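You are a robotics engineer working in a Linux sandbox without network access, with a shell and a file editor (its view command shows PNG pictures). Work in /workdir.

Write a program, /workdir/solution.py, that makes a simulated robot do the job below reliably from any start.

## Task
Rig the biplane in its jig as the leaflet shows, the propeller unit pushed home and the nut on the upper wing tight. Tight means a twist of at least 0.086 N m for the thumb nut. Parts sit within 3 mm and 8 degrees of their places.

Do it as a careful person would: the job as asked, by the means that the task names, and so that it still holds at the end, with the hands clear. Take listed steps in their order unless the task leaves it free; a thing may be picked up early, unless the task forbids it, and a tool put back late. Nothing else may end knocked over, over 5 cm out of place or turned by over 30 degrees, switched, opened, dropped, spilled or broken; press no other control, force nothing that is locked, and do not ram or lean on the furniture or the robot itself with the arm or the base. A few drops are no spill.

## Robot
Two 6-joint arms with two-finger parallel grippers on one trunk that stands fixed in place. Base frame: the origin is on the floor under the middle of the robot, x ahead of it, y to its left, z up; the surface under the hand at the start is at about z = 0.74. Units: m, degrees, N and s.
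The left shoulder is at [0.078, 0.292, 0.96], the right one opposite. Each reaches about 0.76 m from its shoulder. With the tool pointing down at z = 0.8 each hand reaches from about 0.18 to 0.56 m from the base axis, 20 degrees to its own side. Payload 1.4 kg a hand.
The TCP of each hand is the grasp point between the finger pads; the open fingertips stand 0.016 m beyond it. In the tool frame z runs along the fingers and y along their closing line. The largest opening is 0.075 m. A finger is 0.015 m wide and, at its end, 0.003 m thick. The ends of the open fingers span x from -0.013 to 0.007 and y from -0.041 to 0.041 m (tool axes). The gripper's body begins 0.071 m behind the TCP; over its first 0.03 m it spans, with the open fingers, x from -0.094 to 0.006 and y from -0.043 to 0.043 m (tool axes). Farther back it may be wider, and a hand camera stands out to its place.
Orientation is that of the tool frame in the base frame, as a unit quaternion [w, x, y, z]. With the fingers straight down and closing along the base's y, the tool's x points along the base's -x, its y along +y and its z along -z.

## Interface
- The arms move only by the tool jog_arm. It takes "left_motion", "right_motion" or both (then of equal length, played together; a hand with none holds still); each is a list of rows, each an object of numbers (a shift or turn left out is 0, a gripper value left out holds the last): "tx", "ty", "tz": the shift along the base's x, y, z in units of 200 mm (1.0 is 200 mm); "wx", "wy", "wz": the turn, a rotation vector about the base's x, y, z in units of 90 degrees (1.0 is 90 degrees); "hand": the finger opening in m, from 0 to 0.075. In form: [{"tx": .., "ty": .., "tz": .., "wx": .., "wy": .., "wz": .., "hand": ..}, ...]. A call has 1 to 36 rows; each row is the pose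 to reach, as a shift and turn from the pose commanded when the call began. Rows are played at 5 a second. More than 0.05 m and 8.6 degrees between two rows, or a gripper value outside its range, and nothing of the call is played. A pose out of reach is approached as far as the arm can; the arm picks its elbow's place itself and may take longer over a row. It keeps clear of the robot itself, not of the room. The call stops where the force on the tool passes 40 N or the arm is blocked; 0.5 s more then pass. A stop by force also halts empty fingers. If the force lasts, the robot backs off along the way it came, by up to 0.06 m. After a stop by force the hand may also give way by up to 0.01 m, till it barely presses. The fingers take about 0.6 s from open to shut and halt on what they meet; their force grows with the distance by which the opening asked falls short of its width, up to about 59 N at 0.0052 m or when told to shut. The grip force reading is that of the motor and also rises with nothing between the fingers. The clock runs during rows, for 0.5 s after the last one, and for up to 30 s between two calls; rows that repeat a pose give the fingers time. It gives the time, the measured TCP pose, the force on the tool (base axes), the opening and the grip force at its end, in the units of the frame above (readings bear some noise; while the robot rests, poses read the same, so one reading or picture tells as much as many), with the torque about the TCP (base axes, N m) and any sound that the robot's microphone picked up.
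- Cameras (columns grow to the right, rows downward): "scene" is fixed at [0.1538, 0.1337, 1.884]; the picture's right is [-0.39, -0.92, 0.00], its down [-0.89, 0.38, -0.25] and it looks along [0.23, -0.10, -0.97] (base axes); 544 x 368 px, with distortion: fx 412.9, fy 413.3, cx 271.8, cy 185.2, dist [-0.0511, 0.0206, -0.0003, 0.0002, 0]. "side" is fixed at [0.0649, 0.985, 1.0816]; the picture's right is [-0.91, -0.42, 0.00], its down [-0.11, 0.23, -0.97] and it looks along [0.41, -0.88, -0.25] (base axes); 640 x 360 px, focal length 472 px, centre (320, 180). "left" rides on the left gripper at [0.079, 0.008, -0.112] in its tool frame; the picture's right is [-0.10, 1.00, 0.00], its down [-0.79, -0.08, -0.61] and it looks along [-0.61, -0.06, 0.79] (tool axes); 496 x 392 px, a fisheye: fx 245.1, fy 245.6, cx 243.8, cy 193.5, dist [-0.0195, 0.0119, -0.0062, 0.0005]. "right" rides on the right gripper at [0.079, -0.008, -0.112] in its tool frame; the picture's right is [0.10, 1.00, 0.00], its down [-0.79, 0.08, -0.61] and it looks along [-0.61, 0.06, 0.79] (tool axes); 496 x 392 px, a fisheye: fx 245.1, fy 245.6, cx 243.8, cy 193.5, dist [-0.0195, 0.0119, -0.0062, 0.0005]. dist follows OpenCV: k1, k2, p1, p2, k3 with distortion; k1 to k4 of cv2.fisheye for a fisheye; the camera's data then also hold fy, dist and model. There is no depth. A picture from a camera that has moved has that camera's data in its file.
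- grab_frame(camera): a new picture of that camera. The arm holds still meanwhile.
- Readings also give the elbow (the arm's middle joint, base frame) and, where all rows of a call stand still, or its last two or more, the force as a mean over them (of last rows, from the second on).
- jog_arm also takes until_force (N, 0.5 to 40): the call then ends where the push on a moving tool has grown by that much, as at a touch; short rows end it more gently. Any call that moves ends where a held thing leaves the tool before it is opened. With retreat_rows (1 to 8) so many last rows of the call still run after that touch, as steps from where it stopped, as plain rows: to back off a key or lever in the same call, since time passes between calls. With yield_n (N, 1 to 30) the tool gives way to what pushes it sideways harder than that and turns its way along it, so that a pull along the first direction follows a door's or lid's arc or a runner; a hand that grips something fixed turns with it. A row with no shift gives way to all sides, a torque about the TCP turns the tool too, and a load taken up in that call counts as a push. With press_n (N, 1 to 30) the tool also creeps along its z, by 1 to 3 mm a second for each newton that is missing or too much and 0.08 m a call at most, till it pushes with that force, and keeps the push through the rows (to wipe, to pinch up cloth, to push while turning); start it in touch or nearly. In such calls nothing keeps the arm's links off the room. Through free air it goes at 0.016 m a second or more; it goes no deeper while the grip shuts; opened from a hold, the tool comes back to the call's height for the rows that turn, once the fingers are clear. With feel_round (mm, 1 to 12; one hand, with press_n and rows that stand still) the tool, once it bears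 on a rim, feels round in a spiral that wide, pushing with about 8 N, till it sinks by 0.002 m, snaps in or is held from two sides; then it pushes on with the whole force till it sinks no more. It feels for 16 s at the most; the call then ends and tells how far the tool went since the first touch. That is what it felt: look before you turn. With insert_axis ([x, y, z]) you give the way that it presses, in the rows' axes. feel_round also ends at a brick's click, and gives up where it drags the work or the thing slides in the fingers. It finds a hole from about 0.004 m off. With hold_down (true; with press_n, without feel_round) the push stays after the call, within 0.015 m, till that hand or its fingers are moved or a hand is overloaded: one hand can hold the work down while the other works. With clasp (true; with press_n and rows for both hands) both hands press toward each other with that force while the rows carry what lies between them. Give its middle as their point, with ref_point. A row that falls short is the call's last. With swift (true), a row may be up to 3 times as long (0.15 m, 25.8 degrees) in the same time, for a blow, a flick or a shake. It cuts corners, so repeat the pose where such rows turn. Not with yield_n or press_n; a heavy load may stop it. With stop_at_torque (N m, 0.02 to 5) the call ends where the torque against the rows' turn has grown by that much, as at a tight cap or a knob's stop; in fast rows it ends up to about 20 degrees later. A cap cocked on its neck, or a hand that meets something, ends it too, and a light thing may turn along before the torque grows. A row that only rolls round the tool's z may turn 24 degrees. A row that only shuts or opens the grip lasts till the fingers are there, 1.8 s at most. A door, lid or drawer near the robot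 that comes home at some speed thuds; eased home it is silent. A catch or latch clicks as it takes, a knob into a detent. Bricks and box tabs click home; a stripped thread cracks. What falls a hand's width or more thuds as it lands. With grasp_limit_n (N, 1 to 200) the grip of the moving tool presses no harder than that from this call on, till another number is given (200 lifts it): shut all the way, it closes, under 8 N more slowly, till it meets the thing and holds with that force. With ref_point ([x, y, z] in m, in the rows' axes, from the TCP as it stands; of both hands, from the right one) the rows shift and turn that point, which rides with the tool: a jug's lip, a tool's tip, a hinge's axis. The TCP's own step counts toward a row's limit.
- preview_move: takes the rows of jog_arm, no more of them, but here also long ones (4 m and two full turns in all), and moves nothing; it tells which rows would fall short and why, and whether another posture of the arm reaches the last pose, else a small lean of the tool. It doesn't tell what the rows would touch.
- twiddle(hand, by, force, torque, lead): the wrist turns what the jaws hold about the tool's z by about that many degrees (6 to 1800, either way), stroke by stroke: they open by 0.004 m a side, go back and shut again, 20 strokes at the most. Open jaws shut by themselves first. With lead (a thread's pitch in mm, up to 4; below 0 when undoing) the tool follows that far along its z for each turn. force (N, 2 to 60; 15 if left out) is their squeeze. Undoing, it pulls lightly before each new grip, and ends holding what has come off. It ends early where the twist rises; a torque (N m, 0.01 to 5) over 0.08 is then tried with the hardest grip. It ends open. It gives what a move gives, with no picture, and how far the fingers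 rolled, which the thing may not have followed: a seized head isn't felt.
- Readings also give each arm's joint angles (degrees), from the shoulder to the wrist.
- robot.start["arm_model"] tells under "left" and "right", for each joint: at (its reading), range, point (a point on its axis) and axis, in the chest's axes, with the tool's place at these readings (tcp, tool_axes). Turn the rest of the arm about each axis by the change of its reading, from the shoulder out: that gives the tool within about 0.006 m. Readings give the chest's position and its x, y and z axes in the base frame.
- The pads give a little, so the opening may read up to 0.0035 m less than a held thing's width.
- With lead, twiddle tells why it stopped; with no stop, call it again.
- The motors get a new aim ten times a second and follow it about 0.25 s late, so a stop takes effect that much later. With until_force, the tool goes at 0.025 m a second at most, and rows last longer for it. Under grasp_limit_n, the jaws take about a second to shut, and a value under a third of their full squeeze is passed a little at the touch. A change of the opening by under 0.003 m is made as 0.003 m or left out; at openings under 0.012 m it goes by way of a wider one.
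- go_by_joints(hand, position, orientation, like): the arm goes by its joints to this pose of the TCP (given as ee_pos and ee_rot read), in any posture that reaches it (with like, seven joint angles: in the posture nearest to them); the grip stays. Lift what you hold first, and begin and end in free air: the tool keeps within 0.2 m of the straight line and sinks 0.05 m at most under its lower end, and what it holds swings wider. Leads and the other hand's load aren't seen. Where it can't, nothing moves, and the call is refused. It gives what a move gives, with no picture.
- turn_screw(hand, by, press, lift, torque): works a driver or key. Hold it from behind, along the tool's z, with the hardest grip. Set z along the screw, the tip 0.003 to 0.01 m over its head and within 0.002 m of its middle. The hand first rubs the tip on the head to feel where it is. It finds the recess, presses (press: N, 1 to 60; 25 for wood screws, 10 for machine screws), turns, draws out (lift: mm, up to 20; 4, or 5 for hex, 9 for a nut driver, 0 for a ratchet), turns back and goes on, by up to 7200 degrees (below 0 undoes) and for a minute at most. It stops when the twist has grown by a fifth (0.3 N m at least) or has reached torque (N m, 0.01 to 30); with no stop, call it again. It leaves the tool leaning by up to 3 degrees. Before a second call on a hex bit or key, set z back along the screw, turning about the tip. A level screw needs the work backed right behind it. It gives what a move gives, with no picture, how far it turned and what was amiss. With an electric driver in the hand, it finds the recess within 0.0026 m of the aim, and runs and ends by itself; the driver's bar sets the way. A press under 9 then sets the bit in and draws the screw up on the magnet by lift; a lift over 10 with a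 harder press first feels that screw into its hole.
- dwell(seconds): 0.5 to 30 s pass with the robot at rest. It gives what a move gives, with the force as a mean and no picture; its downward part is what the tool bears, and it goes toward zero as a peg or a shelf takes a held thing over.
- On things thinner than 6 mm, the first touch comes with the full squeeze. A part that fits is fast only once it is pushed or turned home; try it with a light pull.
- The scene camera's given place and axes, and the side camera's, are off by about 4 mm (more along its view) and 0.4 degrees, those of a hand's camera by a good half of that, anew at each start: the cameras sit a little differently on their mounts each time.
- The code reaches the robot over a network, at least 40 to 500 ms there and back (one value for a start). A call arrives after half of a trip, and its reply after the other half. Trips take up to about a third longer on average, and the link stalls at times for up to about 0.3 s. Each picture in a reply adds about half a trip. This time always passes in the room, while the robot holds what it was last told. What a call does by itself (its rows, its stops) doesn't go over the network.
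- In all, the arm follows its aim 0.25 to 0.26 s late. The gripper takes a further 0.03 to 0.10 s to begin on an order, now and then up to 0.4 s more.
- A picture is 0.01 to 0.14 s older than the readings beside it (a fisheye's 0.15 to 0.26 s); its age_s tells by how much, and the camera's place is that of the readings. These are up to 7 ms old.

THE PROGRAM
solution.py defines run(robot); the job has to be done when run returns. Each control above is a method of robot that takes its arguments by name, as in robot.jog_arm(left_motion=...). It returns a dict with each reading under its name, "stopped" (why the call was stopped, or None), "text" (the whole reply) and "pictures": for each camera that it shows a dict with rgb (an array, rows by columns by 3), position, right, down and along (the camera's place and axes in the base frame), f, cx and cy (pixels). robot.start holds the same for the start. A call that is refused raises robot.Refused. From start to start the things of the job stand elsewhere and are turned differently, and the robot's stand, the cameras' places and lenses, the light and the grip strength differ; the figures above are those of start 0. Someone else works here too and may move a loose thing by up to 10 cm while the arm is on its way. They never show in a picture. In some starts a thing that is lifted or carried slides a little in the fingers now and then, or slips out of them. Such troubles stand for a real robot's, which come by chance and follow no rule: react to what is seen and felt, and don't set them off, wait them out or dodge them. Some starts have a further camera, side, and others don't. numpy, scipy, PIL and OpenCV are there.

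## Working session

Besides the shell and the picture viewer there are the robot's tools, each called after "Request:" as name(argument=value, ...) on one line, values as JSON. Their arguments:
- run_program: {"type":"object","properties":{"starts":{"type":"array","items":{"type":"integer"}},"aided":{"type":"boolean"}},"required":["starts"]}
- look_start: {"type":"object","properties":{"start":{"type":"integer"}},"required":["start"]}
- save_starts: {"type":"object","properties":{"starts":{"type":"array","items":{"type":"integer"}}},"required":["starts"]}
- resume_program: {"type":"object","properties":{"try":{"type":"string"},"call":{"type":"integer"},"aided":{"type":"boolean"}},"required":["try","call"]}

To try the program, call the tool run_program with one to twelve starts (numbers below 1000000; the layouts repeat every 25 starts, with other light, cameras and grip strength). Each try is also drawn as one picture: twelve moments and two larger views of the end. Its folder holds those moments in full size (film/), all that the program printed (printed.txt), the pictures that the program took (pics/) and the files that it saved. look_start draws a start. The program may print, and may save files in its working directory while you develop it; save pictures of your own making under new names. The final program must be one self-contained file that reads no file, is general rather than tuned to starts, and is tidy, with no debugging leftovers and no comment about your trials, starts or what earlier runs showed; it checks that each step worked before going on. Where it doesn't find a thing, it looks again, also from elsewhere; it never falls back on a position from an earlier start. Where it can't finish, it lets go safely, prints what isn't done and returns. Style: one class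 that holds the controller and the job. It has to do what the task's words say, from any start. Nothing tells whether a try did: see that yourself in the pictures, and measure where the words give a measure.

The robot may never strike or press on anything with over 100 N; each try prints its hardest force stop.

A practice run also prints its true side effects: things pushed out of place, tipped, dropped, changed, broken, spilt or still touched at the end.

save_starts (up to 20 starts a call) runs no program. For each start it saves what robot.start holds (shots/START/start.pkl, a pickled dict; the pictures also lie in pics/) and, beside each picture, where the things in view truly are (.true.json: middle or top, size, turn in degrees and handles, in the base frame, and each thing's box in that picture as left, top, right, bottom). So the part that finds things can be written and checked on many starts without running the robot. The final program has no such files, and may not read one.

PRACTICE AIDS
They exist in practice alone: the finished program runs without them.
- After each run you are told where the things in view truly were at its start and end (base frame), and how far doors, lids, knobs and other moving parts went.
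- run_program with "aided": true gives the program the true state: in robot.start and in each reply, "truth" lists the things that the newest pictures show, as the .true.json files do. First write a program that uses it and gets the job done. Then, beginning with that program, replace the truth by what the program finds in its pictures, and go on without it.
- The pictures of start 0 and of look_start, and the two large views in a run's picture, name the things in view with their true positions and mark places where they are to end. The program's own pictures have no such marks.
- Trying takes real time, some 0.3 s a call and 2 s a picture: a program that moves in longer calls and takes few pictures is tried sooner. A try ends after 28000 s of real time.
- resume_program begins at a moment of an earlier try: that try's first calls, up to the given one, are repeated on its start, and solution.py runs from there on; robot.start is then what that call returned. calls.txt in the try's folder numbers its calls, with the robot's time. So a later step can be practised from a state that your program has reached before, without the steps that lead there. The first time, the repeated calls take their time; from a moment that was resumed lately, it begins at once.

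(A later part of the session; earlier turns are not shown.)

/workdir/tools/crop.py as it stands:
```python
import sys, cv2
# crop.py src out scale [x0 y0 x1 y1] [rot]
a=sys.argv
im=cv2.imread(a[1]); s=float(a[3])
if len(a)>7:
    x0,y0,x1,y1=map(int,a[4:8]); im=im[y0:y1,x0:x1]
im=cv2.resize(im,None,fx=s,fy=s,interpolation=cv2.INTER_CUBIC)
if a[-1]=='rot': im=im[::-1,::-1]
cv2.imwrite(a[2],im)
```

```bash
cd /workdir; cat > tools/truths.py <<'E'
import json,glob,sys,pickle
def truth(i):
    d={}
    for f in sorted(glob.glob(f'/workdir/shots/{i}/pics/*.true.json')):
        n=0
        for t in json.load(open(f))['things']:
            if 'mailing' in t['name']: continue
            k=t['name']
            if k=='wing strut': k+=str(round(t['centre'][1],3))
            d[k]=t
    return d
if __name__=='__main__':
    for i in list(range(28))+[50,51]:
        d=truth(i)
        s=pickle.load(open(f'/workdir/shots/{i}/start.pkl','rb'))
        print('==',i,list(s['pictures']),s['left_ee_pos'],s['right_ee_pos'])
        for k,t in sorted(d.items()):
            if k.startswith('wing strut') or k in('upper wing','tailplane'): continue
            print('  ',k,t.get('centre'),t.get('yaw'),t.get('tilt'),t.get('foot_top_z'), t.get('size') if i==0 else '')
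E
python3 tools/truths.py
```

```text
== 0 ['scene', 'right', 'left', 'side'] [0.279, 0.1903, 1.0224] [0.285, -0.4213, 0.977]
   fuselage [0.513, 0.014, 0.779] 15.0 10 [0.711, 0.847] [0.07, 0.193, 0.101]
   lower wing [0.395, 0.42, 0.76] -90.0 0 [0.755, 0.766] [0.28, 0.052, 0.011]
   propeller unit [0.411, -0.25, 0.771] -90.0 0 [0.76, 0.782] [0.096, 0.048, 0.022]
   tail fin [0.542, -0.286, 0.77] -90.0 2 [0.744, 0.796] [0.003, 0.035, 0.051]
   thumb nut [0.596, -0.044, 0.746] 96.0 0 [0.74, 0.753] [0.02, 0.02, 0.013]
   wing pylon [0.347, 0.034, 0.751] -166.0 0 [0.74, 0.762] [0.012, 0.034, 0.022]
== 1 ['scene', 'right', 'left', 'side'] [0.3162, 0.1059, 0.9814] [0.3007, -0.1394, 0.9813]
   biplane leaflet [0.656, -0.033, 0.885] -91.0 0 [0.74, 1.03] 
   fuselage [0.453, -0.168, 0.778] 18.0 9 [0.712, 0.844] 
   lower wing [0.345, 0.32, 0.76] -90.0 0 [0.755, 0.766] 
   propeller unit [0.41, -0.349, 0.756] -91.0 0 [0.745, 0.767] 
   tail fin [0.492, -0.386, 0.77] -90.0 2 [0.744, 0.796] 
   thumb nut [0.309, -0.103, 0.746] 10.0 0 [0.74, 0.753] 
   wing pylon [0.313, -0.015, 0.751] -170.0 0 [0.74, 0.762] 
== 2 ['scene', 'right', 'left', 'side'] [0.2704, 0.0558, 0.9817] [0.211, -0.5141, 0.9775]
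   fuselage [0.403, -0.335, 0.774] 88.0 13 [0.702, 0.847] 
   lower wing [0.395, 0.22, 0.76] -90.0 0 [0.755, 0.766] 
   propeller unit [0.457, -0.452, 0.756] -92.0 0 [0.745, 0.767] 
   tail fin [0.542, -0.486, 0.77] -90.0 2 [0.744, 0.796] 
   thumb nut [0.365, -0.157, 0.746] 141.0 0 [0.74, 0.753] 
   wing pylon [0.638, -0.366, 0.751] -179.0 0 [0.74, 0.762] 
== 3 ['scene', 'right', 'left', 'side'] [0.2919, 0.1671, 0.9801] [0.2879, -0.4167, 0.9763]
   fuselage [0.47, 0.098, 0.78] -115.0 13 [0.709, 0.851] 
   lower wing [0.395, 0.42, 0.76] -90.0 0 [0.755, 0.766] 
   propeller unit [0.411, -0.25, 0.771] -90.0 0 [0.76, 0.782] 
   tail fin [0.542, -0.286, 0.77] -90.0 2 [0.744, 0.796] 
   thumb nut [0.356, -0.015, 0.746] -54.0 0 [0.74, 0.753] 
   wing pylon [0.328, 0.091, 0.751] 172.0 0 [0.74, 0.762] 
== 4 ['scene', 'right', 'left', 'side'] [0.2753, 0.0238, 0.9831] [0.1971, -0.5156, 1.0009]
   fuselage [0.474, -0.135, 0.778] 55.0 9 [0.713, 0.842] 
   lower wing [0.345, 0.22, 0.76] -90.0 0 [0.755, 0.766] 
   propeller unit [0.361, -0.45, 0.771] -90.0 0 [0.76, 0.782] 
   tail fin [0.492, -0.486, 0.77] -90.0 2 [0.744, 0.796] 
   thumb nut [0.329, -0.184, 0.746] 41.0 0 [0.74, 0.753] 
   wing pylon [0.551, -0.391, 0.746] 66.0 90 [0.74, 0.752] 
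== 5 ['scene', 'right', 'left', 'side'] [0.3403, 0.2067, 0.9794] [0.2722, -0.4496, 1.0091]
   fuselage [0.41, 0.132, 0.778] 115.0 14 [0.705, 0.851] 
   lower wing [0.345, 0.42, 0.76] -90.0 0 [0.755, 0.766] 
   propeller unit [0.361, -0.25, 0.771] -90.0 0 [0.76, 0.782] 
   tail fin [0.492, -0.286, 0.77] -90.0 2 [0.744, 0.796] 
   thumb nut [0.6, -0.268, 0.746] 135.0 0 [0.74, 0.753] 
   wing pylon [0.564, -0.321, 0.751] -32.0 0 [0.74, 0.762] 
== 6 ['scene', 'right', 'left', 'side'] [0.3181, 0.1179, 0.9801] [0.2472, -0.4861, 0.977]
   fuselage [0.578, -0.179, 0.775] -157.0 15 [0.7, 0.85] 
   lower wing [0.406, 0.32, 0.76] -90.0 0 [0.755, 0.766] 
   propeller unit [0.411, -0.35, 0.771] -90.0 0 [0.76, 0.782] 
   tail fin [0.542, -0.386, 0.77] -90.0 2 [0.744, 0.796] 
   thumb nut [0.694, -0.286, 0.746] -67.0 0 [0.74, 0.753] 
   wing pylon [0.337, -0.266, 0.751] -85.0 0 [0.74, 0.762] 
== 7 ['scene', 'right', 'left', 'side'] [0.2722, 0.0396, 0.9817] [0.2102, -0.5155, 1.0128]
   fuselage [0.476, -0.15, 0.789] 65.0 1 [0.737, 0.841] 
   lower wing [0.345, 0.22, 0.76] -90.0 0 [0.755, 0.766] 
   propeller unit [0.356, -0.449, 0.771] -90.0 0 [0.76, 0.782] 
   tail fin [0.492, -0.486, 0.77] -90.0 2 [0.744, 0.796] 
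   thumb nut [0.32, -0.317, 0.749] -86.0 90 [0.736, 0.762] 
   wing pylon [0.286, -0.194, 0.751] 170.0 0 [0.74, 0.762] 
== 8 ['scene', 'right', 'left', 'side'] [0.2609, 0.0737, 0.981] [0.2983, -0.1471, 1.0019]
   fuselage [0.505, -0.194, 0.775] -174.0 14 [0.701, 0.849] 
   lower wing [0.395, 0.32, 0.76] -90.0 0 [0.755, 0.766] 
   propeller unit [0.411, -0.35, 0.771] -90.0 0 [0.76, 0.782] 
   tail fin [0.542, -0.386, 0.77] -90.0 2 [0.744, 0.796] 
   thumb nut [0.357, -0.391, 0.746] 140.0 0 [0.74, 0.753] 
   wing pylon [0.342, -0.168, 0.751] 8.0 0 [0.74, 0.762] 
== 9 ['scene', 'right', 'left', 'side'] [0.2832, 0.4215, 0.978] [0.2321, -0.5015, 0.9773]
   fuselage [0.547, 0.071, 0.775] -98.0 15 [0.7, 0.85] 
   lower wing [0.395, 0.27, 0.76] -90.0 0 [0.755, 0.766] 
   propeller unit [0.411, -0.4, 0.771] -90.0 0 [0.76, 0.782] 
   tail fin [0.542, -0.436, 0.77] -90.0 2 [0.744, 0.796] 
   thumb nut [0.56, -0.174, 0.746] 9.0 0 [0.74, 0.753] 
   wing pylon [0.615, -0.305, 0.751] -146.0 0 [0.74, 0.762] 
== 10 ['scene', 'right', 'left', 'side'] [0.2969, 0.1533, 1.0235] [0.3094, -0.131, 0.9798]
   biplane leaflet [0.669, 0.07, 0.885] -93.0 0 [0.74, 1.03] 
   fuselage [0.479, 0.073, 0.782] 178.0 12 [0.713, 0.851] 
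   lower wing [0.345, 0.37, 0.76] -90.0 0 [0.755, 0.766] 
   propeller unit [0.361, -0.3, 0.771] -90.0 0 [0.76, 0.782] 
   tail fin [0.492, -0.336, 0.77] -90.0 2 [0.744, 0.796] 
   thumb nut [0.55, -0.092, 0.746] -99.0 0 [0.74, 0.753] 
   wing pylon [0.627, -0.197, 0.751] 10.0 0 [0.74, 0.762] 
== 11 ['scene', 'right', 'left', 'side'] [0.3078, 0.1341, 0.9801] [0.2477, -0.482, 0.982]
   fuselage [0.398, -0.074, 0.778] -97.0 9 [0.713, 0.842] 
   lower wing [0.345, 0.32, 0.76] -90.0 0 [0.755, 0.766] 
   propeller unit [0.355, -0.345, 0.771] -90.0 0 [0.76, 0.782] 
   tail fin [0.492, -0.386, 0.77] -90.0 2 [0.744, 0.796] 
   thumb nut [0.486, -0.269, 0.749] 7.0 90 [0.736, 0.762] 
   wing pylon [0.669, -0.249, 0.751] 47.0 0 [0.74, 0.762] 
== 12 ['scene', 'right', 'left', 'side'] [0.2577, 0.0782, 0.9815] [0.2339, -0.4949, 0.9769]
   fuselage [0.489, -0.032, 0.798] 143.0 1 [0.745, 0.85] 
   lower wing [0.395, 0.27, 0.76] -90.0 0 [0.755, 0.766] 
   propeller unit [0.411, -0.4, 0.771] -90.0 0 [0.76, 0.782] 
   tail fin [0.542, -0.436, 0.77] -90.0 2 [0.744, 0.796] 
   thumb nut [0.356, -0.164, 0.746] -123.0 0 [0.74, 0.753] 
   wing pylon [0.659, -0.287, 0.751] 58.0 0 [0.74, 0.762] 
== 13 ['scene', 'right', 'left', 'side'] [0.2649, 0.0595, 0.9821] [0.2398, -0.4954, 1.0186]
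   fuselage [0.422, -0.041, 0.778] 164.0 14 [0.705, 0.851] 
   lower wing [0.395, 0.32, 0.76] -90.0 0 [0.755, 0.766] 
   propeller unit [0.412, -0.351, 0.771] -86.0 0 [0.76, 0.782] 
   tail fin [0.542, -0.386, 0.77] -90.0 2 [0.744, 0.796] 
   thumb nut [0.749, -0.238, 0.746] -54.0 0 [0.74, 0.753] 
   wing pylon [0.585, -0.437, 0.751] 86.0 0 [0.74, 0.762] 
== 14 ['scene', 'right', 'left', 'side'] [0.2715, 0.0396, 0.9815] [0.231, -0.4985, 1.018]
   fuselage [0.455, -0.122, 0.778] 98.0 14 [0.705, 0.851] 
   lower wing [0.395, 0.27, 0.76] -90.0 0 [0.755, 0.766] 
   propeller unit [0.411, -0.4, 0.771] -90.0 0 [0.76, 0.782] 
   tail fin [0.542, -0.436, 0.77] -90.0 2 [0.744, 0.796] 
   thumb nut [0.445, -0.484, 0.749] 174.0 90 [0.736, 0.762] 
   wing pylon [0.721, -0.305, 0.751] -159.0 0 [0.74, 0.762] 
== 15 ['scene', 'right', 'left', 'side'] [0.3655, 0.2139, 0.9809] [0.3066, -0.1346, 0.9804]
   biplane leaflet [0.706, 0.05, 0.885] -91.0 0 [0.74, 1.03] 
   fuselage [0.573, 0.053, 0.782] -7.0 12 [0.713, 0.851] 
   lower wing [0.395, 0.37, 0.76] -90.0 0 [0.755, 0.766] 
   propeller unit [0.451, -0.299, 0.761] -97.0 26 [0.74, 0.782] 
   tail fin [0.542, -0.336, 0.77] -90.0 2 [0.744, 0.796] 
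   thumb nut [0.352, -0.308, 0.746] 131.0 0 [0.74, 0.753] 
   wing pylon [0.344, -0.095, 0.751] 180.0 0 [0.74, 0.762] 
== 16 ['scene', 'right', 'left', 'side'] [0.2604, 0.0716, 1.0086] [0.3404, -0.2007, 0.9799]
   biplane leaflet [0.749, -0.089, 0.885] -90.0 0 [0.74, 1.03] 
   fuselage [0.543, -0.25, 0.797] -90.0 0 [0.747, 0.848] 
   lower wing [0.445, 0.27, 0.76] -90.0 0 [0.755, 0.766] 
   propeller unit [0.461, -0.4, 0.771] -90.0 0 [0.76, 0.782] 
   tail fin [0.592, -0.436, 0.77] -90.0 2 [0.744, 0.796] 
   thumb nut [0.4, -0.434, 0.746] -160.0 0 [0.74, 0.753] 
   wing pylon [0.41, -0.142, 0.751] -38.0 0 [0.74, 0.762] 
== 17 ['scene', 'right', 'left', 'side'] [0.2695, 0.0542, 0.9769] [0.2937, -0.1581, 1.0021]
   fuselage [0.356, -0.04, 0.773] 18.0 12 [0.704, 0.842] 
   lower wing [0.395, 0.32, 0.76] -90.0 0 [0.755, 0.766] 
   propeller unit [0.412, -0.347, 0.771] -88.0 0 [0.76, 0.782] 
   tail fin [0.542, -0.386, 0.77] -90.0 2 [0.744, 0.796] 
   thumb nut [0.577, -0.126, 0.746] -123.0 0 [0.74, 0.753] 
   wing pylon [0.347, -0.41, 0.751] 19.0 0 [0.74, 0.762] 
== 18 ['scene', 'right', 'left', 'side'] [0.3059, 0.1273, 0.9806] [0.2719, -0.4497, 0.9769]
   fuselage [0.408, 0.111, 0.78] -63.0 13 [0.709, 0.85] 
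   lower wing [0.345, 0.42, 0.76] -90.0 0 [0.755, 0.766] 
   propeller unit [0.361, -0.25, 0.771] -90.0 0 [0.76, 0.782] 
   tail fin [0.492, -0.286, 0.77] -90.0 2 [0.744, 0.796] 
   thumb nut [0.606, -0.061, 0.746] -63.0 0 [0.74, 0.753] 
   wing pylon [0.662, -0.315, 0.751] -169.0 0 [0.74, 0.762] 
== 19 ['scene', 'right', 'left', 'side'] [0.3039, 0.1468, 0.9801] [0.3075, -0.1244, 0.9807]
   biplane leaflet [0.677, 0.05, 0.885] -91.0 0 [0.74, 1.03] 
   fuselage [0.343, 0.005, 0.773] 21.0 12 [0.704, 0.842] 
   lower wing [0.345, 0.37, 0.76] -90.0 0 [0.755, 0.766] 
   propeller unit [0.409, -0.299, 0.756] -85.0 0 [0.745, 0.767] 
   tail fin [0.492, -0.336, 0.77] -90.0 2 [0.744, 0.796] 
   thumb nut [0.558, -0.189, 0.746] 56.0 0 [0.74, 0.753] 
   wing pylon [0.555, -0.081, 0.751] -73.0 0 [0.74, 0.762] 
== 20 ['scene', 'right', 'left', 'side'] [0.2693, 0.0606, 0.9803] [0.2218, -0.5042, 0.9777]
   fuselage [0.421, -0.061, 0.778] 90.0 14 [0.705, 0.851] 
   lower wing [0.395, 0.22, 0.76] -90.0 0 [0.755, 0.766] 
   propeller unit [0.411, -0.45, 0.771] -90.0 0 [0.76, 0.782] 
   tail fin [0.542, -0.486, 0.77] -90.0 2 [0.744, 0.796] 
   thumb nut [0.357, -0.173, 0.746] 4.0 0 [0.74, 0.753] 
   wing pylon [0.362, -0.129, 0.751] -18.0 0 [0.74, 0.762] 
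== 21 ['scene', 'right', 'left', 'side'] [0.2636, 0.0633, 0.9835] [0.335, -0.2089, 0.9805]
   biplane leaflet [0.722, -0.065, 0.885] -90.0 0 [0.74, 1.03] 
   fuselage [0.533, -0.162, 0.789] 53.0 1 [0.737, 0.841] 
   lower wing [0.395, 0.22, 0.76] -90.0 0 [0.755, 0.766] 
   propeller unit [0.411, -0.45, 0.771] -90.0 0 [0.76, 0.782] 
   tail fin [0.542, -0.486, 0.77] -90.0 2 [0.744, 0.796] 
   thumb nut [0.623, -0.315, 0.746] 43.0 0 [0.74, 0.753] 
   wing pylon [0.362, -0.19, 0.751] -179.0 0 [0.74, 0.762] 
== 22 ['scene', 'right', 'left', 'side'] [0.2724, 0.0429, 0.9812] [0.232, -0.503, 1.0197]
   fuselage [0.597, -0.167, 0.775] -180.0 15 [0.7, 0.85] 
   lower wing [0.395, 0.27, 0.76] -90.0 0 [0.755, 0.766] 
   propeller unit [0.411, -0.4, 0.771] -90.0 0 [0.76, 0.782] 
   tail fin [0.542, -0.436, 0.77] -90.0 2 [0.744, 0.796] 
   thumb nut [0.749, -0.376, 0.746] -15.0 0 [0.74, 0.753] 
   wing pylon [0.345, -0.263, 0.751] -144.0 0 [0.74, 0.762] 
== 23 ['scene', 'right', 'left', 'side'] [0.2746, 0.0289, 0.9829] [0.2091, -0.5146, 1.0213]
   fuselage [0.418, -0.122, 0.795] -25.0 3 [0.739, 0.85] 
   lower wing [0.396, 0.221, 0.76] -91.0 0 [0.755, 0.766] 
   propeller unit [0.411, -0.45, 0.771] -90.0 0 [0.76, 0.782] 
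   tail fin [0.542, -0.486, 0.77] -90.0 2 [0.744, 0.796] 
   thumb nut [0.477, -0.328, 0.751] 80.0 0 [0.745, 0.758] 
   wing pylon [0.441, -0.32, 0.756] 10.0 0 [0.745, 0.767] 
== 24 ['scene', 'right', 'left', 'side'] [0.2391, 0.4914, 0.9785] [0.2827, -0.437, 1.0228]
   fuselage [0.396, 0.064, 0.773] -153.0 12 [0.704, 0.842] 
   lower wing [0.395, 0.42, 0.76] -90.0 0 [0.755, 0.766] 
   propeller unit [0.473, -0.253, 0.756] -71.0 0 [0.745, 0.767] 
   tail fin [0.542, -0.286, 0.77] -90.0 2 [0.744, 0.796] 
   thumb nut [0.649, -0.16, 0.746] -149.0 0 [0.74, 0.753] 
   wing pylon [0.48, -0.11, 0.756] 105.0 0 [0.745, 0.767] 
== 25 ['scene', 'right', 'left', 'side'] [0.2287, 0.5027, 0.9769] [0.2896, -0.4231, 0.9763]
   fuselage [0.513, 0.014, 0.779] 15.0 10 [0.711, 0.847] 
   lower wing [0.395, 0.42, 0.76] -90.0 0 [0.755, 0.766] 
   propeller unit [0.411, -0.25, 0.771] -90.0 0 [0.76, 0.782] 
   tail fin [0.542, -0.286, 0.77] -90.0 2 [0.744, 0.796] 
   thumb nut [0.596, -0.044, 0.746] 96.0 0 [0.74, 0.753] 
   wing pylon [0.347, 0.034, 0.751] -166.0 0 [0.74, 0.762] 
== 26 ['scene', 'right', 'left', 'side'] [0.261, 0.0796, 1.0213] [0.3105, -0.1323, 0.9865]
   biplane leaflet [0.656, -0.033, 0.885] -91.0 0 [0.74, 1.03] 
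   fuselage [0.453, -0.168, 0.778] 18.0 9 [0.712, 0.844] 
   lower wing [0.345, 0.32, 0.76] -90.0 0 [0.755, 0.766] 
   propeller unit [0.41, -0.349, 0.756] -91.0 0 [0.745, 0.767] 
   tail fin [0.492, -0.386, 0.77] -90.0 2 [0.744, 0.796] 
   thumb nut [0.309, -0.103, 0.746] 10.0 0 [0.74, 0.753] 
   wing pylon [0.313, -0.015, 0.751] -170.0 0 [0.74, 0.762] 
== 27 ['scene', 'right', 'left', 'side'] [0.2735, 0.0373, 0.9817] [0.211, -0.514, 0.9776]
   fuselage [0.403, -0.335, 0.774] 88.0 13 [0.702, 0.847] 
   lower wing [0.395, 0.22, 0.76] -90.0 0 [0.755, 0.766] 
   propeller unit [0.457, -0.452, 0.756] -92.0 0 [0.745, 0.767] 
   tail fin [0.542, -0.486, 0.77] -90.0 2 [0.744, 0.796] 
   thumb nut [0.365, -0.157, 0.746] 141.0 0 [0.74, 0.753] 
   wing pylon [0.638, -0.366, 0.751] -179.0 0 [0.74, 0.762] 
== 50 ['scene', 'right', 'left', 'side'] [0.345, 0.2571, 0.9796] [0.2864, -0.4183, 1.003]
   fuselage [0.513, 0.014, 0.779] 15.0 10 [0.711, 0.847] 
   lower wing [0.395, 0.42, 0.76] -90.0 0 [0.755, 0.766] 
   propeller unit [0.411, -0.25, 0.771] -90.0 0 [0.76, 0.782] 
   tail fin [0.542, -0.286, 0.77] -90.0 2 [0.744, 0.796] 
   thumb nut [0.596, -0.044, 0.746] 96.0 0 [0.74, 0.753] 
   wing pylon [0.347, 0.034, 0.751] -166.0 0 [0.74, 0.762] 
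== 51 ['scene', 'right', 'left', 'side'] [0.3086, 0.1349, 0.9801] [0.3096, -0.1185, 0.982]
   biplane leaflet [0.656, -0.033, 0.885] -91.0 0 [0.74, 1.03] 
   fuselage [0.453, -0.168, 0.778] 18.0 9 [0.712, 0.844] 
   lower wing [0.345, 0.32, 0.76] -90.0 0 [0.755, 0.766] 
   propeller unit [0.41, -0.35, 0.756] -91.0 0 [0.745, 0.767] 
   tail fin [0.492, -0.386, 0.77] -90.0 2 [0.744, 0.796] 
   thumb nut [0.309, -0.103, 0.746] 10.0 0 [0.74, 0.753] 
   wing pylon [0.313, -0.015, 0.751] -170.0 0 [0.74, 0.762] 
```

```bash
cd /workdir
cat > solution.py <<'E'
import numpy as np, time, os, sys
from scipy.spatial.transform import Rotation as Rot
def q2R(q): return Rot.from_quat([q[1],q[2],q[3],q[0]]).as_matrix()
DOWN=np.diag([-1.,1,-1])
def Rz(a): return Rot.from_euler('z',a,degrees=True).as_matrix()
def Ry(a): return Rot.from_euler('y',a,degrees=True).as_matrix()
class J:
    def __init__(s,r): s.r=r; s.last=r.start
    def pose(s,h): return np.array(s.last[h+'_ee_pos']),q2R(s.last[h+'_ee_rot'])
    def move(s,h,p,R,hand=None):
        p0,R0=s.pose(h); d=np.array(p)-p0; w=Rot.from_matrix(R@R0.T).as_rotvec(degrees=True)
        n=int(max(np.linalg.norm(d)/0.03,np.linalg.norm(w)/7,1))+1
        rows=[]
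        for i in range(1,n+1):
            f=i/n; row=dict(zip(('tx','ty','tz','wx','wy','wz'),map(float,np.r_[d*f/0.2,w*f/90])))
            if hand is not None: row['hand']=hand
            rows.append(row)
        t=time.time()
        s.last=s.r.jog_arm(**{h+'_motion':rows})
        p1,R1=s.pose(h)
        print(h,'err',np.round((p1-p)*1000,1),np.round(Rot.from_matrix(R1@R.T).as_rotvec(degrees=True),1),s.last['stopped'],list(s.last.get('pictures',{})),round(time.time()-t,2),s.last[h+'_wrist_force'])
def run(robot):
    print(os.getcwd(),os.cpu_count(),sys.version)
    t=time.process_time(); a=np.random.rand(600,600); [np.sin(a) for _ in range(100)]; print('cpu',time.process_time()-t)
    print(robot.start.get('truth'))
    j=J(robot)
    j.move('right',[0.25,-0.4,1.0],DOWN)
    print(j.last['text'])
    for z in (1.03,0.94,0.87):
      for y in (0.10,0.0,-0.1,-0.18):
        j.move('left',[0.60+(z-0.87)*0.4,y,z],Ry(-15)@DOWN,hand=0.075)
        t=time.time(); g=robot.grab_frame(camera='left'); print(time.time()-t, list(g))
    print(g['text'])
E
```

```text
(no output)
```

```bash
cd /workdir; python3 tools/crop.py shots/16/pics/000_side.png v/a.png 2; python3 - <<'E'
import json
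for i in (1,16):
  for c in ('scene','side'):
    for t in json.load(open(f'/workdir/shots/{i}/pics/000_{c}.true.json'))['things']:
        if 'leaflet' in t['name'] : print(t)
import cv2, numpy as np
ims=[cv2.imread(f'/workdir/shots/{i}/pics/000_side.png') for i in (1,2,7,12,15,16)]
cv2.imwrite('/workdir/v/a.png',np.vstack([np.hstack(ims[r*2:r*2+2]) for r in range(3)]))
E
```

```text
{'name': 'biplane leaflet', 'centre': [0.656, -0.033, 0.885], 'size': [0.42, 0.136, 0.29], 'yaw': -91.0, 'tilt': 0, 'foot_top_z': [0.74, 1.03], 'box': [133, 311, 373, 375]}
{'name': 'biplane leaflet', 'centre': [0.656, -0.033, 0.885], 'size': [0.42, 0.136, 0.29], 'yaw': -91.0, 'tilt': 0, 'foot_top_z': [0.74, 1.03], 'box': [124, 19, 287, 201]}
{'name': 'biplane leaflet', 'centre': [0.749, -0.089, 0.885], 'size': [0.42, 0.136, 0.29], 'yaw': -90.0, 'tilt': 0, 'foot_top_z': [0.74, 1.03], 'box': [236, 45, 387, 134]}
{'name': 'biplane leaflet', 'centre': [0.749, -0.089, 0.885], 'size': [0.42, 0.136, 0.29], 'yaw': -90.0, 'tilt': 0, 'foot_top_z': [0.74, 1.03], 'box': [156, 56, 291, 215]}
```

View /workdir/v/a.png

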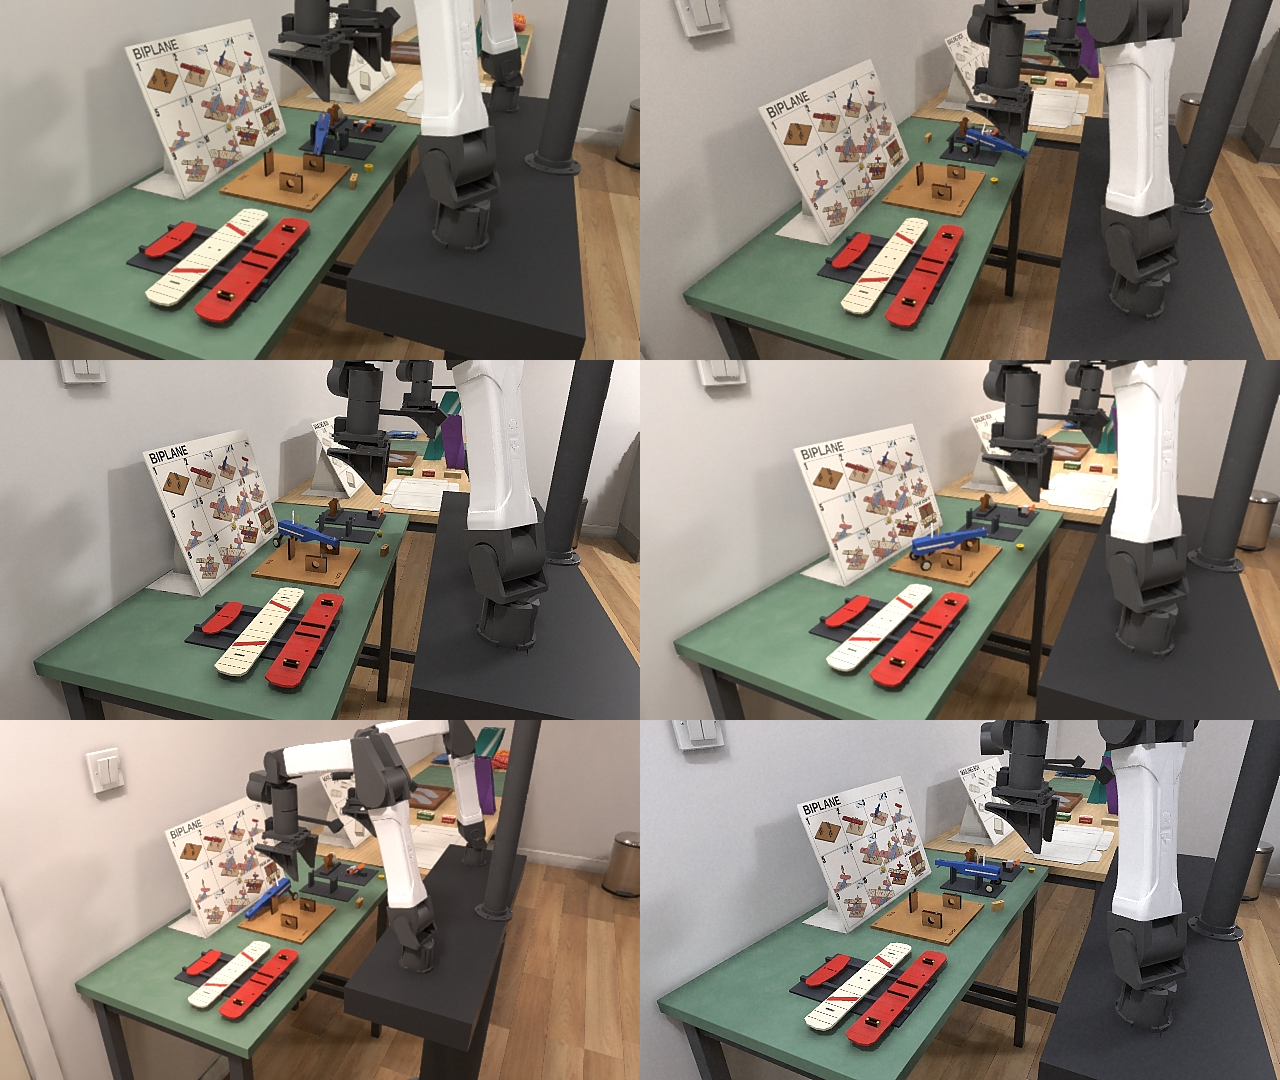

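```bash
cd /workdir; python3 - <<'E'
s=open('solution.py').read()
s=s[:s.index("    j=J(robot)")]+'''    j=J(robot)
    j.move('right',[0.35,-0.35,1.0],DOWN)
    print(j.last['text'])
    for h,ys in (('left',(0.06,-0.04)),('right',(-0.14,-0.24))):
      for z in (1.0,0.93,0.86):
        for y in ys:
          j.move(h,[0.68+(z-0.74)*0.4-0.05,y,z],Ry(-45)@DOWN,hand=0.075)
          t=time.time(); g=robot.grab_frame(camera=h); print(time.time()-t)
      j.move(h,[0.5,y,1.0],Ry(-45)@DOWN)
      j.move(h,[0.35,0.3 if h=='left' else -0.3,1.0],DOWN)
    print(g['text'], list(g))
'''
open('solution.py','w').write(s)
E
```

```text
(no output)
```

Request:
run_program(starts=[16], aided=true)

```text
start 16: the program ran to its end; ended at 36 s after 29 calls; force stops 0; side effects: none; picture: runs/004_start16/film.png
truly, at the start (base frame, m): lower wing middle [0.445, 0.27, 0.76], turned -90.0 degrees; upper wing middle [0.527, 0.27, 0.757], turned -90.0 degrees; tailplane middle [0.607, 0.27, 0.756], turned -90.0 degrees; fuselage middle [0.543, -0.25, 0.797], turned -90.0 degrees; wing strut middle [0.587, -0.364, 0.775], turned -90.0 degrees; wing strut middle [0.587, -0.4, 0.775], turned -90.0 degrees; wing pylon middle [0.41, -0.142, 0.751], turned -38.0 degrees; tail fin middle [0.592, -0.436, 0.77], turned -90.0 degrees; propeller unit middle [0.461, -0.4, 0.771], turned -90.0 degrees; thumb nut middle [0.4, -0.434, 0.746], turned -160.0 degrees; biplane leaflet middle [0.749, -0.089, 0.885], turned -90.0 degrees; mailing box lid flap middle [0.35, -0.581, 0.741], turned to 0.0 degrees (shut 90.0, open 0.0)
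truly, at the end (base frame, m): lower wing middle [0.445, 0.27, 0.76], turned -90.0 degrees; upper wing middle [0.527, 0.27, 0.757], turned -90.0 degrees; tailplane middle [0.607, 0.27, 0.756], turned -90.0 degrees; fuselage middle [0.543, -0.25, 0.797], turned -90.0 degrees; wing strut middle [0.587, -0.364, 0.775], turned -90.0 degrees; wing strut middle [0.587, -0.4, 0.775], turned -90.0 degrees; wing pylon middle [0.41, -0.142, 0.751], turned -38.0 degrees; tail fin middle [0.592, -0.436, 0.77], turned -90.0 degrees; propeller unit middle [0.461, -0.4, 0.771], turned -90.0 degrees; thumb nut middle [0.4, -0.434, 0.746], turned -160.0 degrees; mailing box lid flap middle [0.35, -0.581, 0.741], turned to 0.0 degrees (shut 90.0, open 0.0)
truly, parts that move: mailing box lid flap turns from 90 (shut) to 0 (open) degrees: 0 at the start, 0 to 0 on the way, 0 at the end; mailing box lid turns from 90 (shut) to 0 (open) degrees: 0 at the start, 0 to 0 on the way, 0 at the end; mailing box right lid wing turns from 90 (shut) to 0 (open) degrees: 0 at the start, 0 to 0 on the way, 0 at the end; mailing box left lid wing turns from 90 (shut) to 0 (open) degrees: 0 at the start, 0 to 0 on the way, 0 at the end; pendant lamp rocker turns from -7 (shut) to 7 (open) degrees: 7 at the start, 7 to 7 on the way, 7 at the end; ceiling lamp rocker turns from -7 (shut) to 7 (open) degrees: 7 at the start, 7 to 7 on the way, 7 at the end
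 -0.571, 0.741]], 'moves': 'turns', 'axis': [1.0, 0.0, 0.0], 'pivot': [0.35, -0.6, 0.741], 'now': 0.0, 'shut_open': [90.0, 0.0]}]
right err [1.1 2.8 0.2] [ 0.1 -1.3 -1.3] None [] 1.32 [-4.4, 1.1, -3.4]
clock: 2.6
left_ee_pos: [0.2602, 0.0715, 1.0086]
left_ee_rot: [-0.003, 0.008, 1.0, -0.011]
left_wrist_force: [0.2, 0.1, 0.2]
left_torque: [0.01, 0.0, 0.01]
left_gripper_width: 0.075
left_finger_force: 0.0
left_joint angles: [42.6, 13.6, 0.0, 82.8, 82.9, 88.8, 41.7]
left_elbow: [0.12, 0.2441, 1.2171]
right_ee_pos: [0.3511, -0.3472, 1.0002]
right_ee_rot: [0.011, 0.011, 1.0, 0.001]
right_wrist_force: [-4.4, 1.1, -3.4]
right_torque: [0.03, -0.13, -0.07]
right_gripper_width: 0.075
right_finger_force: 0.1
right_joint angles: [-8.3, 13.7, 0.0, 84.4, 80.7, 89.7, -7.0]
right_elbow: [0.1422, -0.312, 1.2161]
right joints allow a turn about the tool's z of: [130.0, -110.0]
chest position: [0.0003, -0.0001, 0.9599]
chest axes: [[1.0, 0.0, 0.0], [0.0, 1.0, 0.0], [0.0, 0.0, 1.0]]
left err [-230.3    0.7   11.3] [-2.5 20.6 -0.9] None [] 1.31 [-6.0, 3.2, -2.1]
1.3472564220428467
left err [-227.8  100.    12.2] [-2.6 20.1 -1.1] None [] 0.82 [-2.1, 0.0, 0.0]
0.7934362888336182
left err [-191.8    3.8   72.8] [-1.5 19.9 -0.9] None [] 0.9 [-3.3, 1.9, 0.7]
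0.8197183609008789
left err [-190.3  103.4   68.2] [-1.1 20.  -0.8] None [] 0.66 [-3.8, 1.0, -0.7]
0.7775866985321045
left err [-27.8   0.6  18. ] [-0.4  3.5 -0.2] None [] 1.44 [-3.6, 1.1, 0.1]
1.005112886428833
left err [-23.1  99.   26. ] [-0.8  2.   0.1] None [] 0.63 [-2.4, 1.4, 1.5]
0.6827414035797119
left err [  5.7  -6.3 -24.8] [ 1.   0.6 -1.5] None [] 1.4 [5.7, -5.3, 2.3]
left err [ 5.4 10.8  6.6] [ 2.5 -1.5  2.8] None [] 1.76 [5.7, 0.7, 1.7]
right err [-152.2  -87.3   10.4] [ 0.5 16.5  1.1] None [] 1.57 [-6.1, -0.8, -2.1]
0.7973568439483643
right err [-149.    13.2   -0.6] [ 0.4 17.5  1.1] None [] 0.65 [-0.2, -1.2, 0.1]
0.7986927032470703
right err [-109.7  -69.9   56.1] [ 0.3 16.2  0.9] None [] 0.82 [-1.2, -0.9, 0.4]
1.1338822841644287
right err [-3.5  7.9 -2.5] [ 0.9 -0.2 -0.6] None [] 1.12 [-5.8, -0.1, -0.3]
0.8539113998413086
right err [ -1.6  -8.4 -31.2] [-1.9  3.1  1.2] None [] 1.02 [13.3, 4.1, -1.2]
0.8348379135131836
right err [ 8.5 -3.8  4.2] [-0.2 -2.  -3.3] None [] 0.85 [11.6, 1.6, -1.1]
1.0074715614318848
right err [15.5  1.9 29.7] [ 1.  -4.8  0.2] None [] 1.7 [5.1, 0.0, 2.2]
right err [-12.9   1.5  -6.7] [-0.1  1.1  0.8] None [] 1.47 [-5.4, 1.1, -2.7]
taken ['stopped', 'text', 'taken', 'truth', 'pictures']
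```

```bash
cd /workdir/runs/004_start16; ls . pics | head -70; head -c 600 printed.txt; echo; head -20 calls.txt | cut -c1-300
```

```text
.:
calls.txt
film
film.png
pics
printed.txt
solution.py

pics:
000_left.json
000_left.png
000_right.json
000_right.png
000_scene.json
000_scene.png
000_side.json
000_side.png
004_left.json
004_left.png
006_left.json
006_left.png
008_left.json
008_left.png
010_left.json
010_left.png
013_left.json
013_left.png
015_left.json
015_left.png
020_right.json
020_right.png
022_right.json
022_right.png
025_right.json
025_right.png
027_right.json
027_right.png
029_right.json
029_right.png
032_right.json
032_right.png
/workdir/runs/004_start16 2 3.13.15 (main, Aug  5 2026, 12:25:43) [GCC 15.3.0]
cpu 0.7224557309999999
[{'name': 'lower wing', 'centre': [0.445, 0.27, 0.76], 'size': [0.28, 0.052, 0.011], 'yaw': -90.0, 'tilt': 0, 'foot_top_z': [0.755, 0.766]}, {'name': 'upper wing', 'centre': [0.527, 0.27, 0.757], 'size': [0.28, 0.052, 0.004], 'yaw': -90.0, 'tilt': 0, 'foot_top_z': [0.755, 0.759]}, {'name': 'tailplane', 'centre': [0.607, 0.27, 0.756], 'size': [0.108, 0.038, 0.003], 'yaw': -90.0, 'tilt': 0, 'foot_top_z': [0.755, 0.758]}, {'name': 'fuselage', 'centre': [0.543, -0.25, 0.797], 'size': [0.07, 0.193,
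1 2.6 s jog_arm
2 5.2 s jog_arm
3 5.4 s grab_frame
4 6.6 s jog_arm
5 6.8 s grab_frame
6 8.1 s jog_arm
7 8.3 s grab_frame
8 9.4 s jog_arm
9 9.6 s grab_frame
10 11.8 s jog_arm
11 12.1 s grab_frame
12 13.1 s jog_arm
13 13.3 s grab_frame
14 15.8 s jog_arm
15 19.1 s jog_arm
16 21.8 s jog_arm
17 22.1 s grab_frame
18 23.1 s jog_arm
19 23.3 s grab_frame
20 24.6 s jog_arm
```

View /workdir/runs/004_start16/film.png

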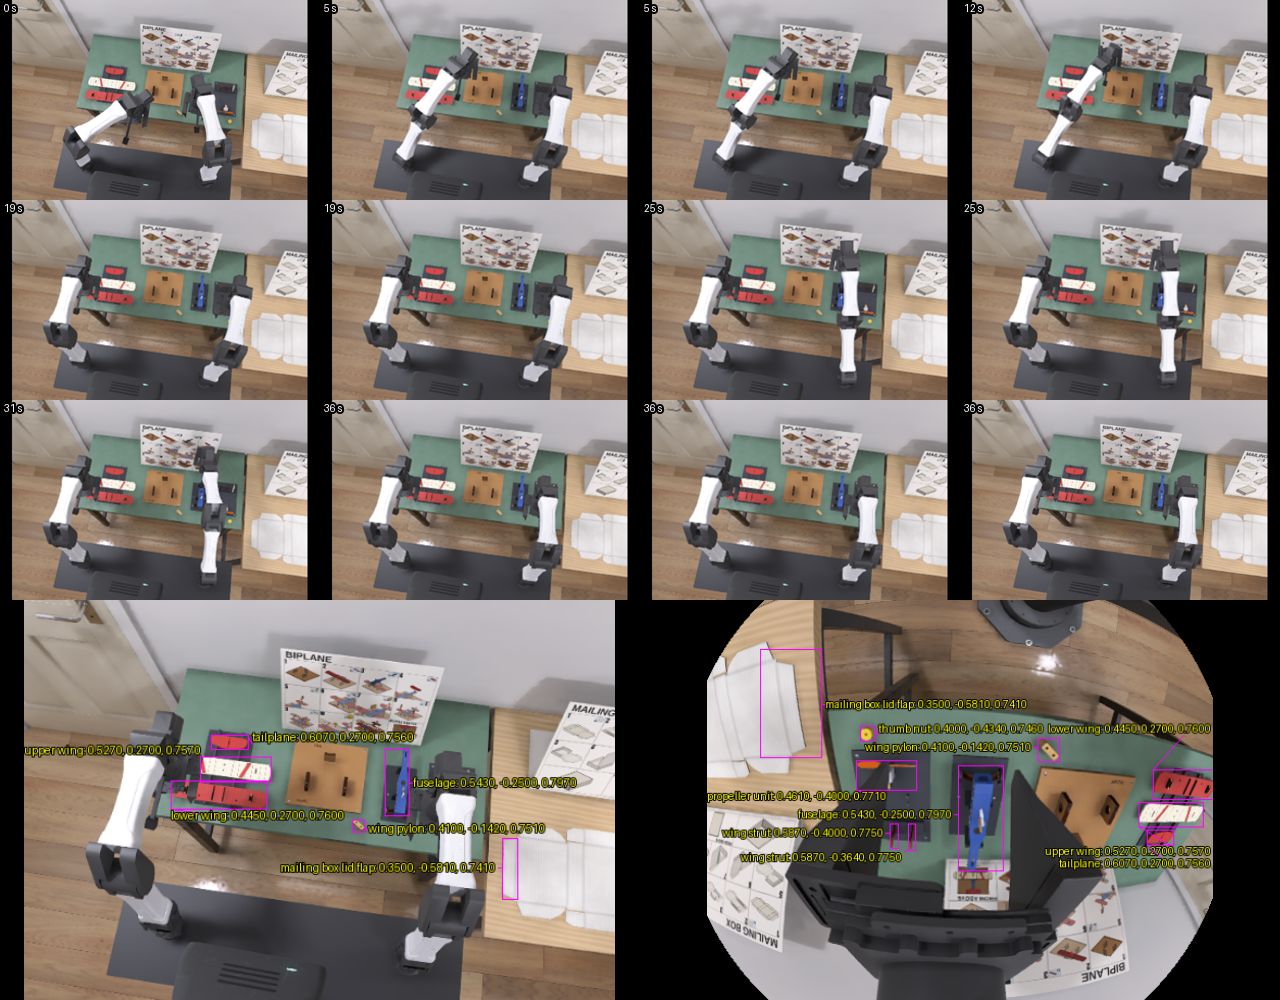

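```bash
cd /workdir; cat > tools/mont.py <<'E'
import sys, cv2, numpy as np, os
# mont.py out scale cols [crop=x0,y0,x1,y1] [rot] files...
a=sys.argv[1:]; out=a[0]; s=float(a[1]); cols=int(a[2]); a=a[3:]
crop=None; rot=False
if a[0].startswith('crop='): crop=list(map(int,a[0][5:].split(','))); a=a[1:]
if a[0]=='rot': rot=True; a=a[1:]
ims=[]
for f in a:
    im=cv2.imread(f)
    if crop: im=im[crop[1]:crop[3],crop[0]:crop[2]]
    if rot: im=im[::-1,::-1]
    im=cv2.resize(im,None,fx=s,fy=s,interpolation=cv2.INTER_CUBIC if s>1 else cv2.INTER_AREA)
    cv2.putText(im,os.path.basename(f)[:-4],(3,14),0,0.5,(255,0,255),1)
    ims.append(im)
H=max(i.shape[0] for i in ims); W=max(i.shape[1] for i in ims)
ims=[cv2.copyMakeBorder(i,0,H-i.shape[0],0,W-i.shape[1],0) for i in ims]
while len(ims)%cols: ims.append(np.zeros_like(ims[0]))
cv2.imwrite(out,np.vstack([np.hstack(ims[r:r+cols]) for r in range(0,len(ims),cols)]))
E
cd runs/004_start16/pics; python3 /workdir/tools/mont.py /workdir/v/a.png 1.6 2 rot 013_left.png 015_left.png 027_right.png 029_right.png
```

```text
(no output)
```

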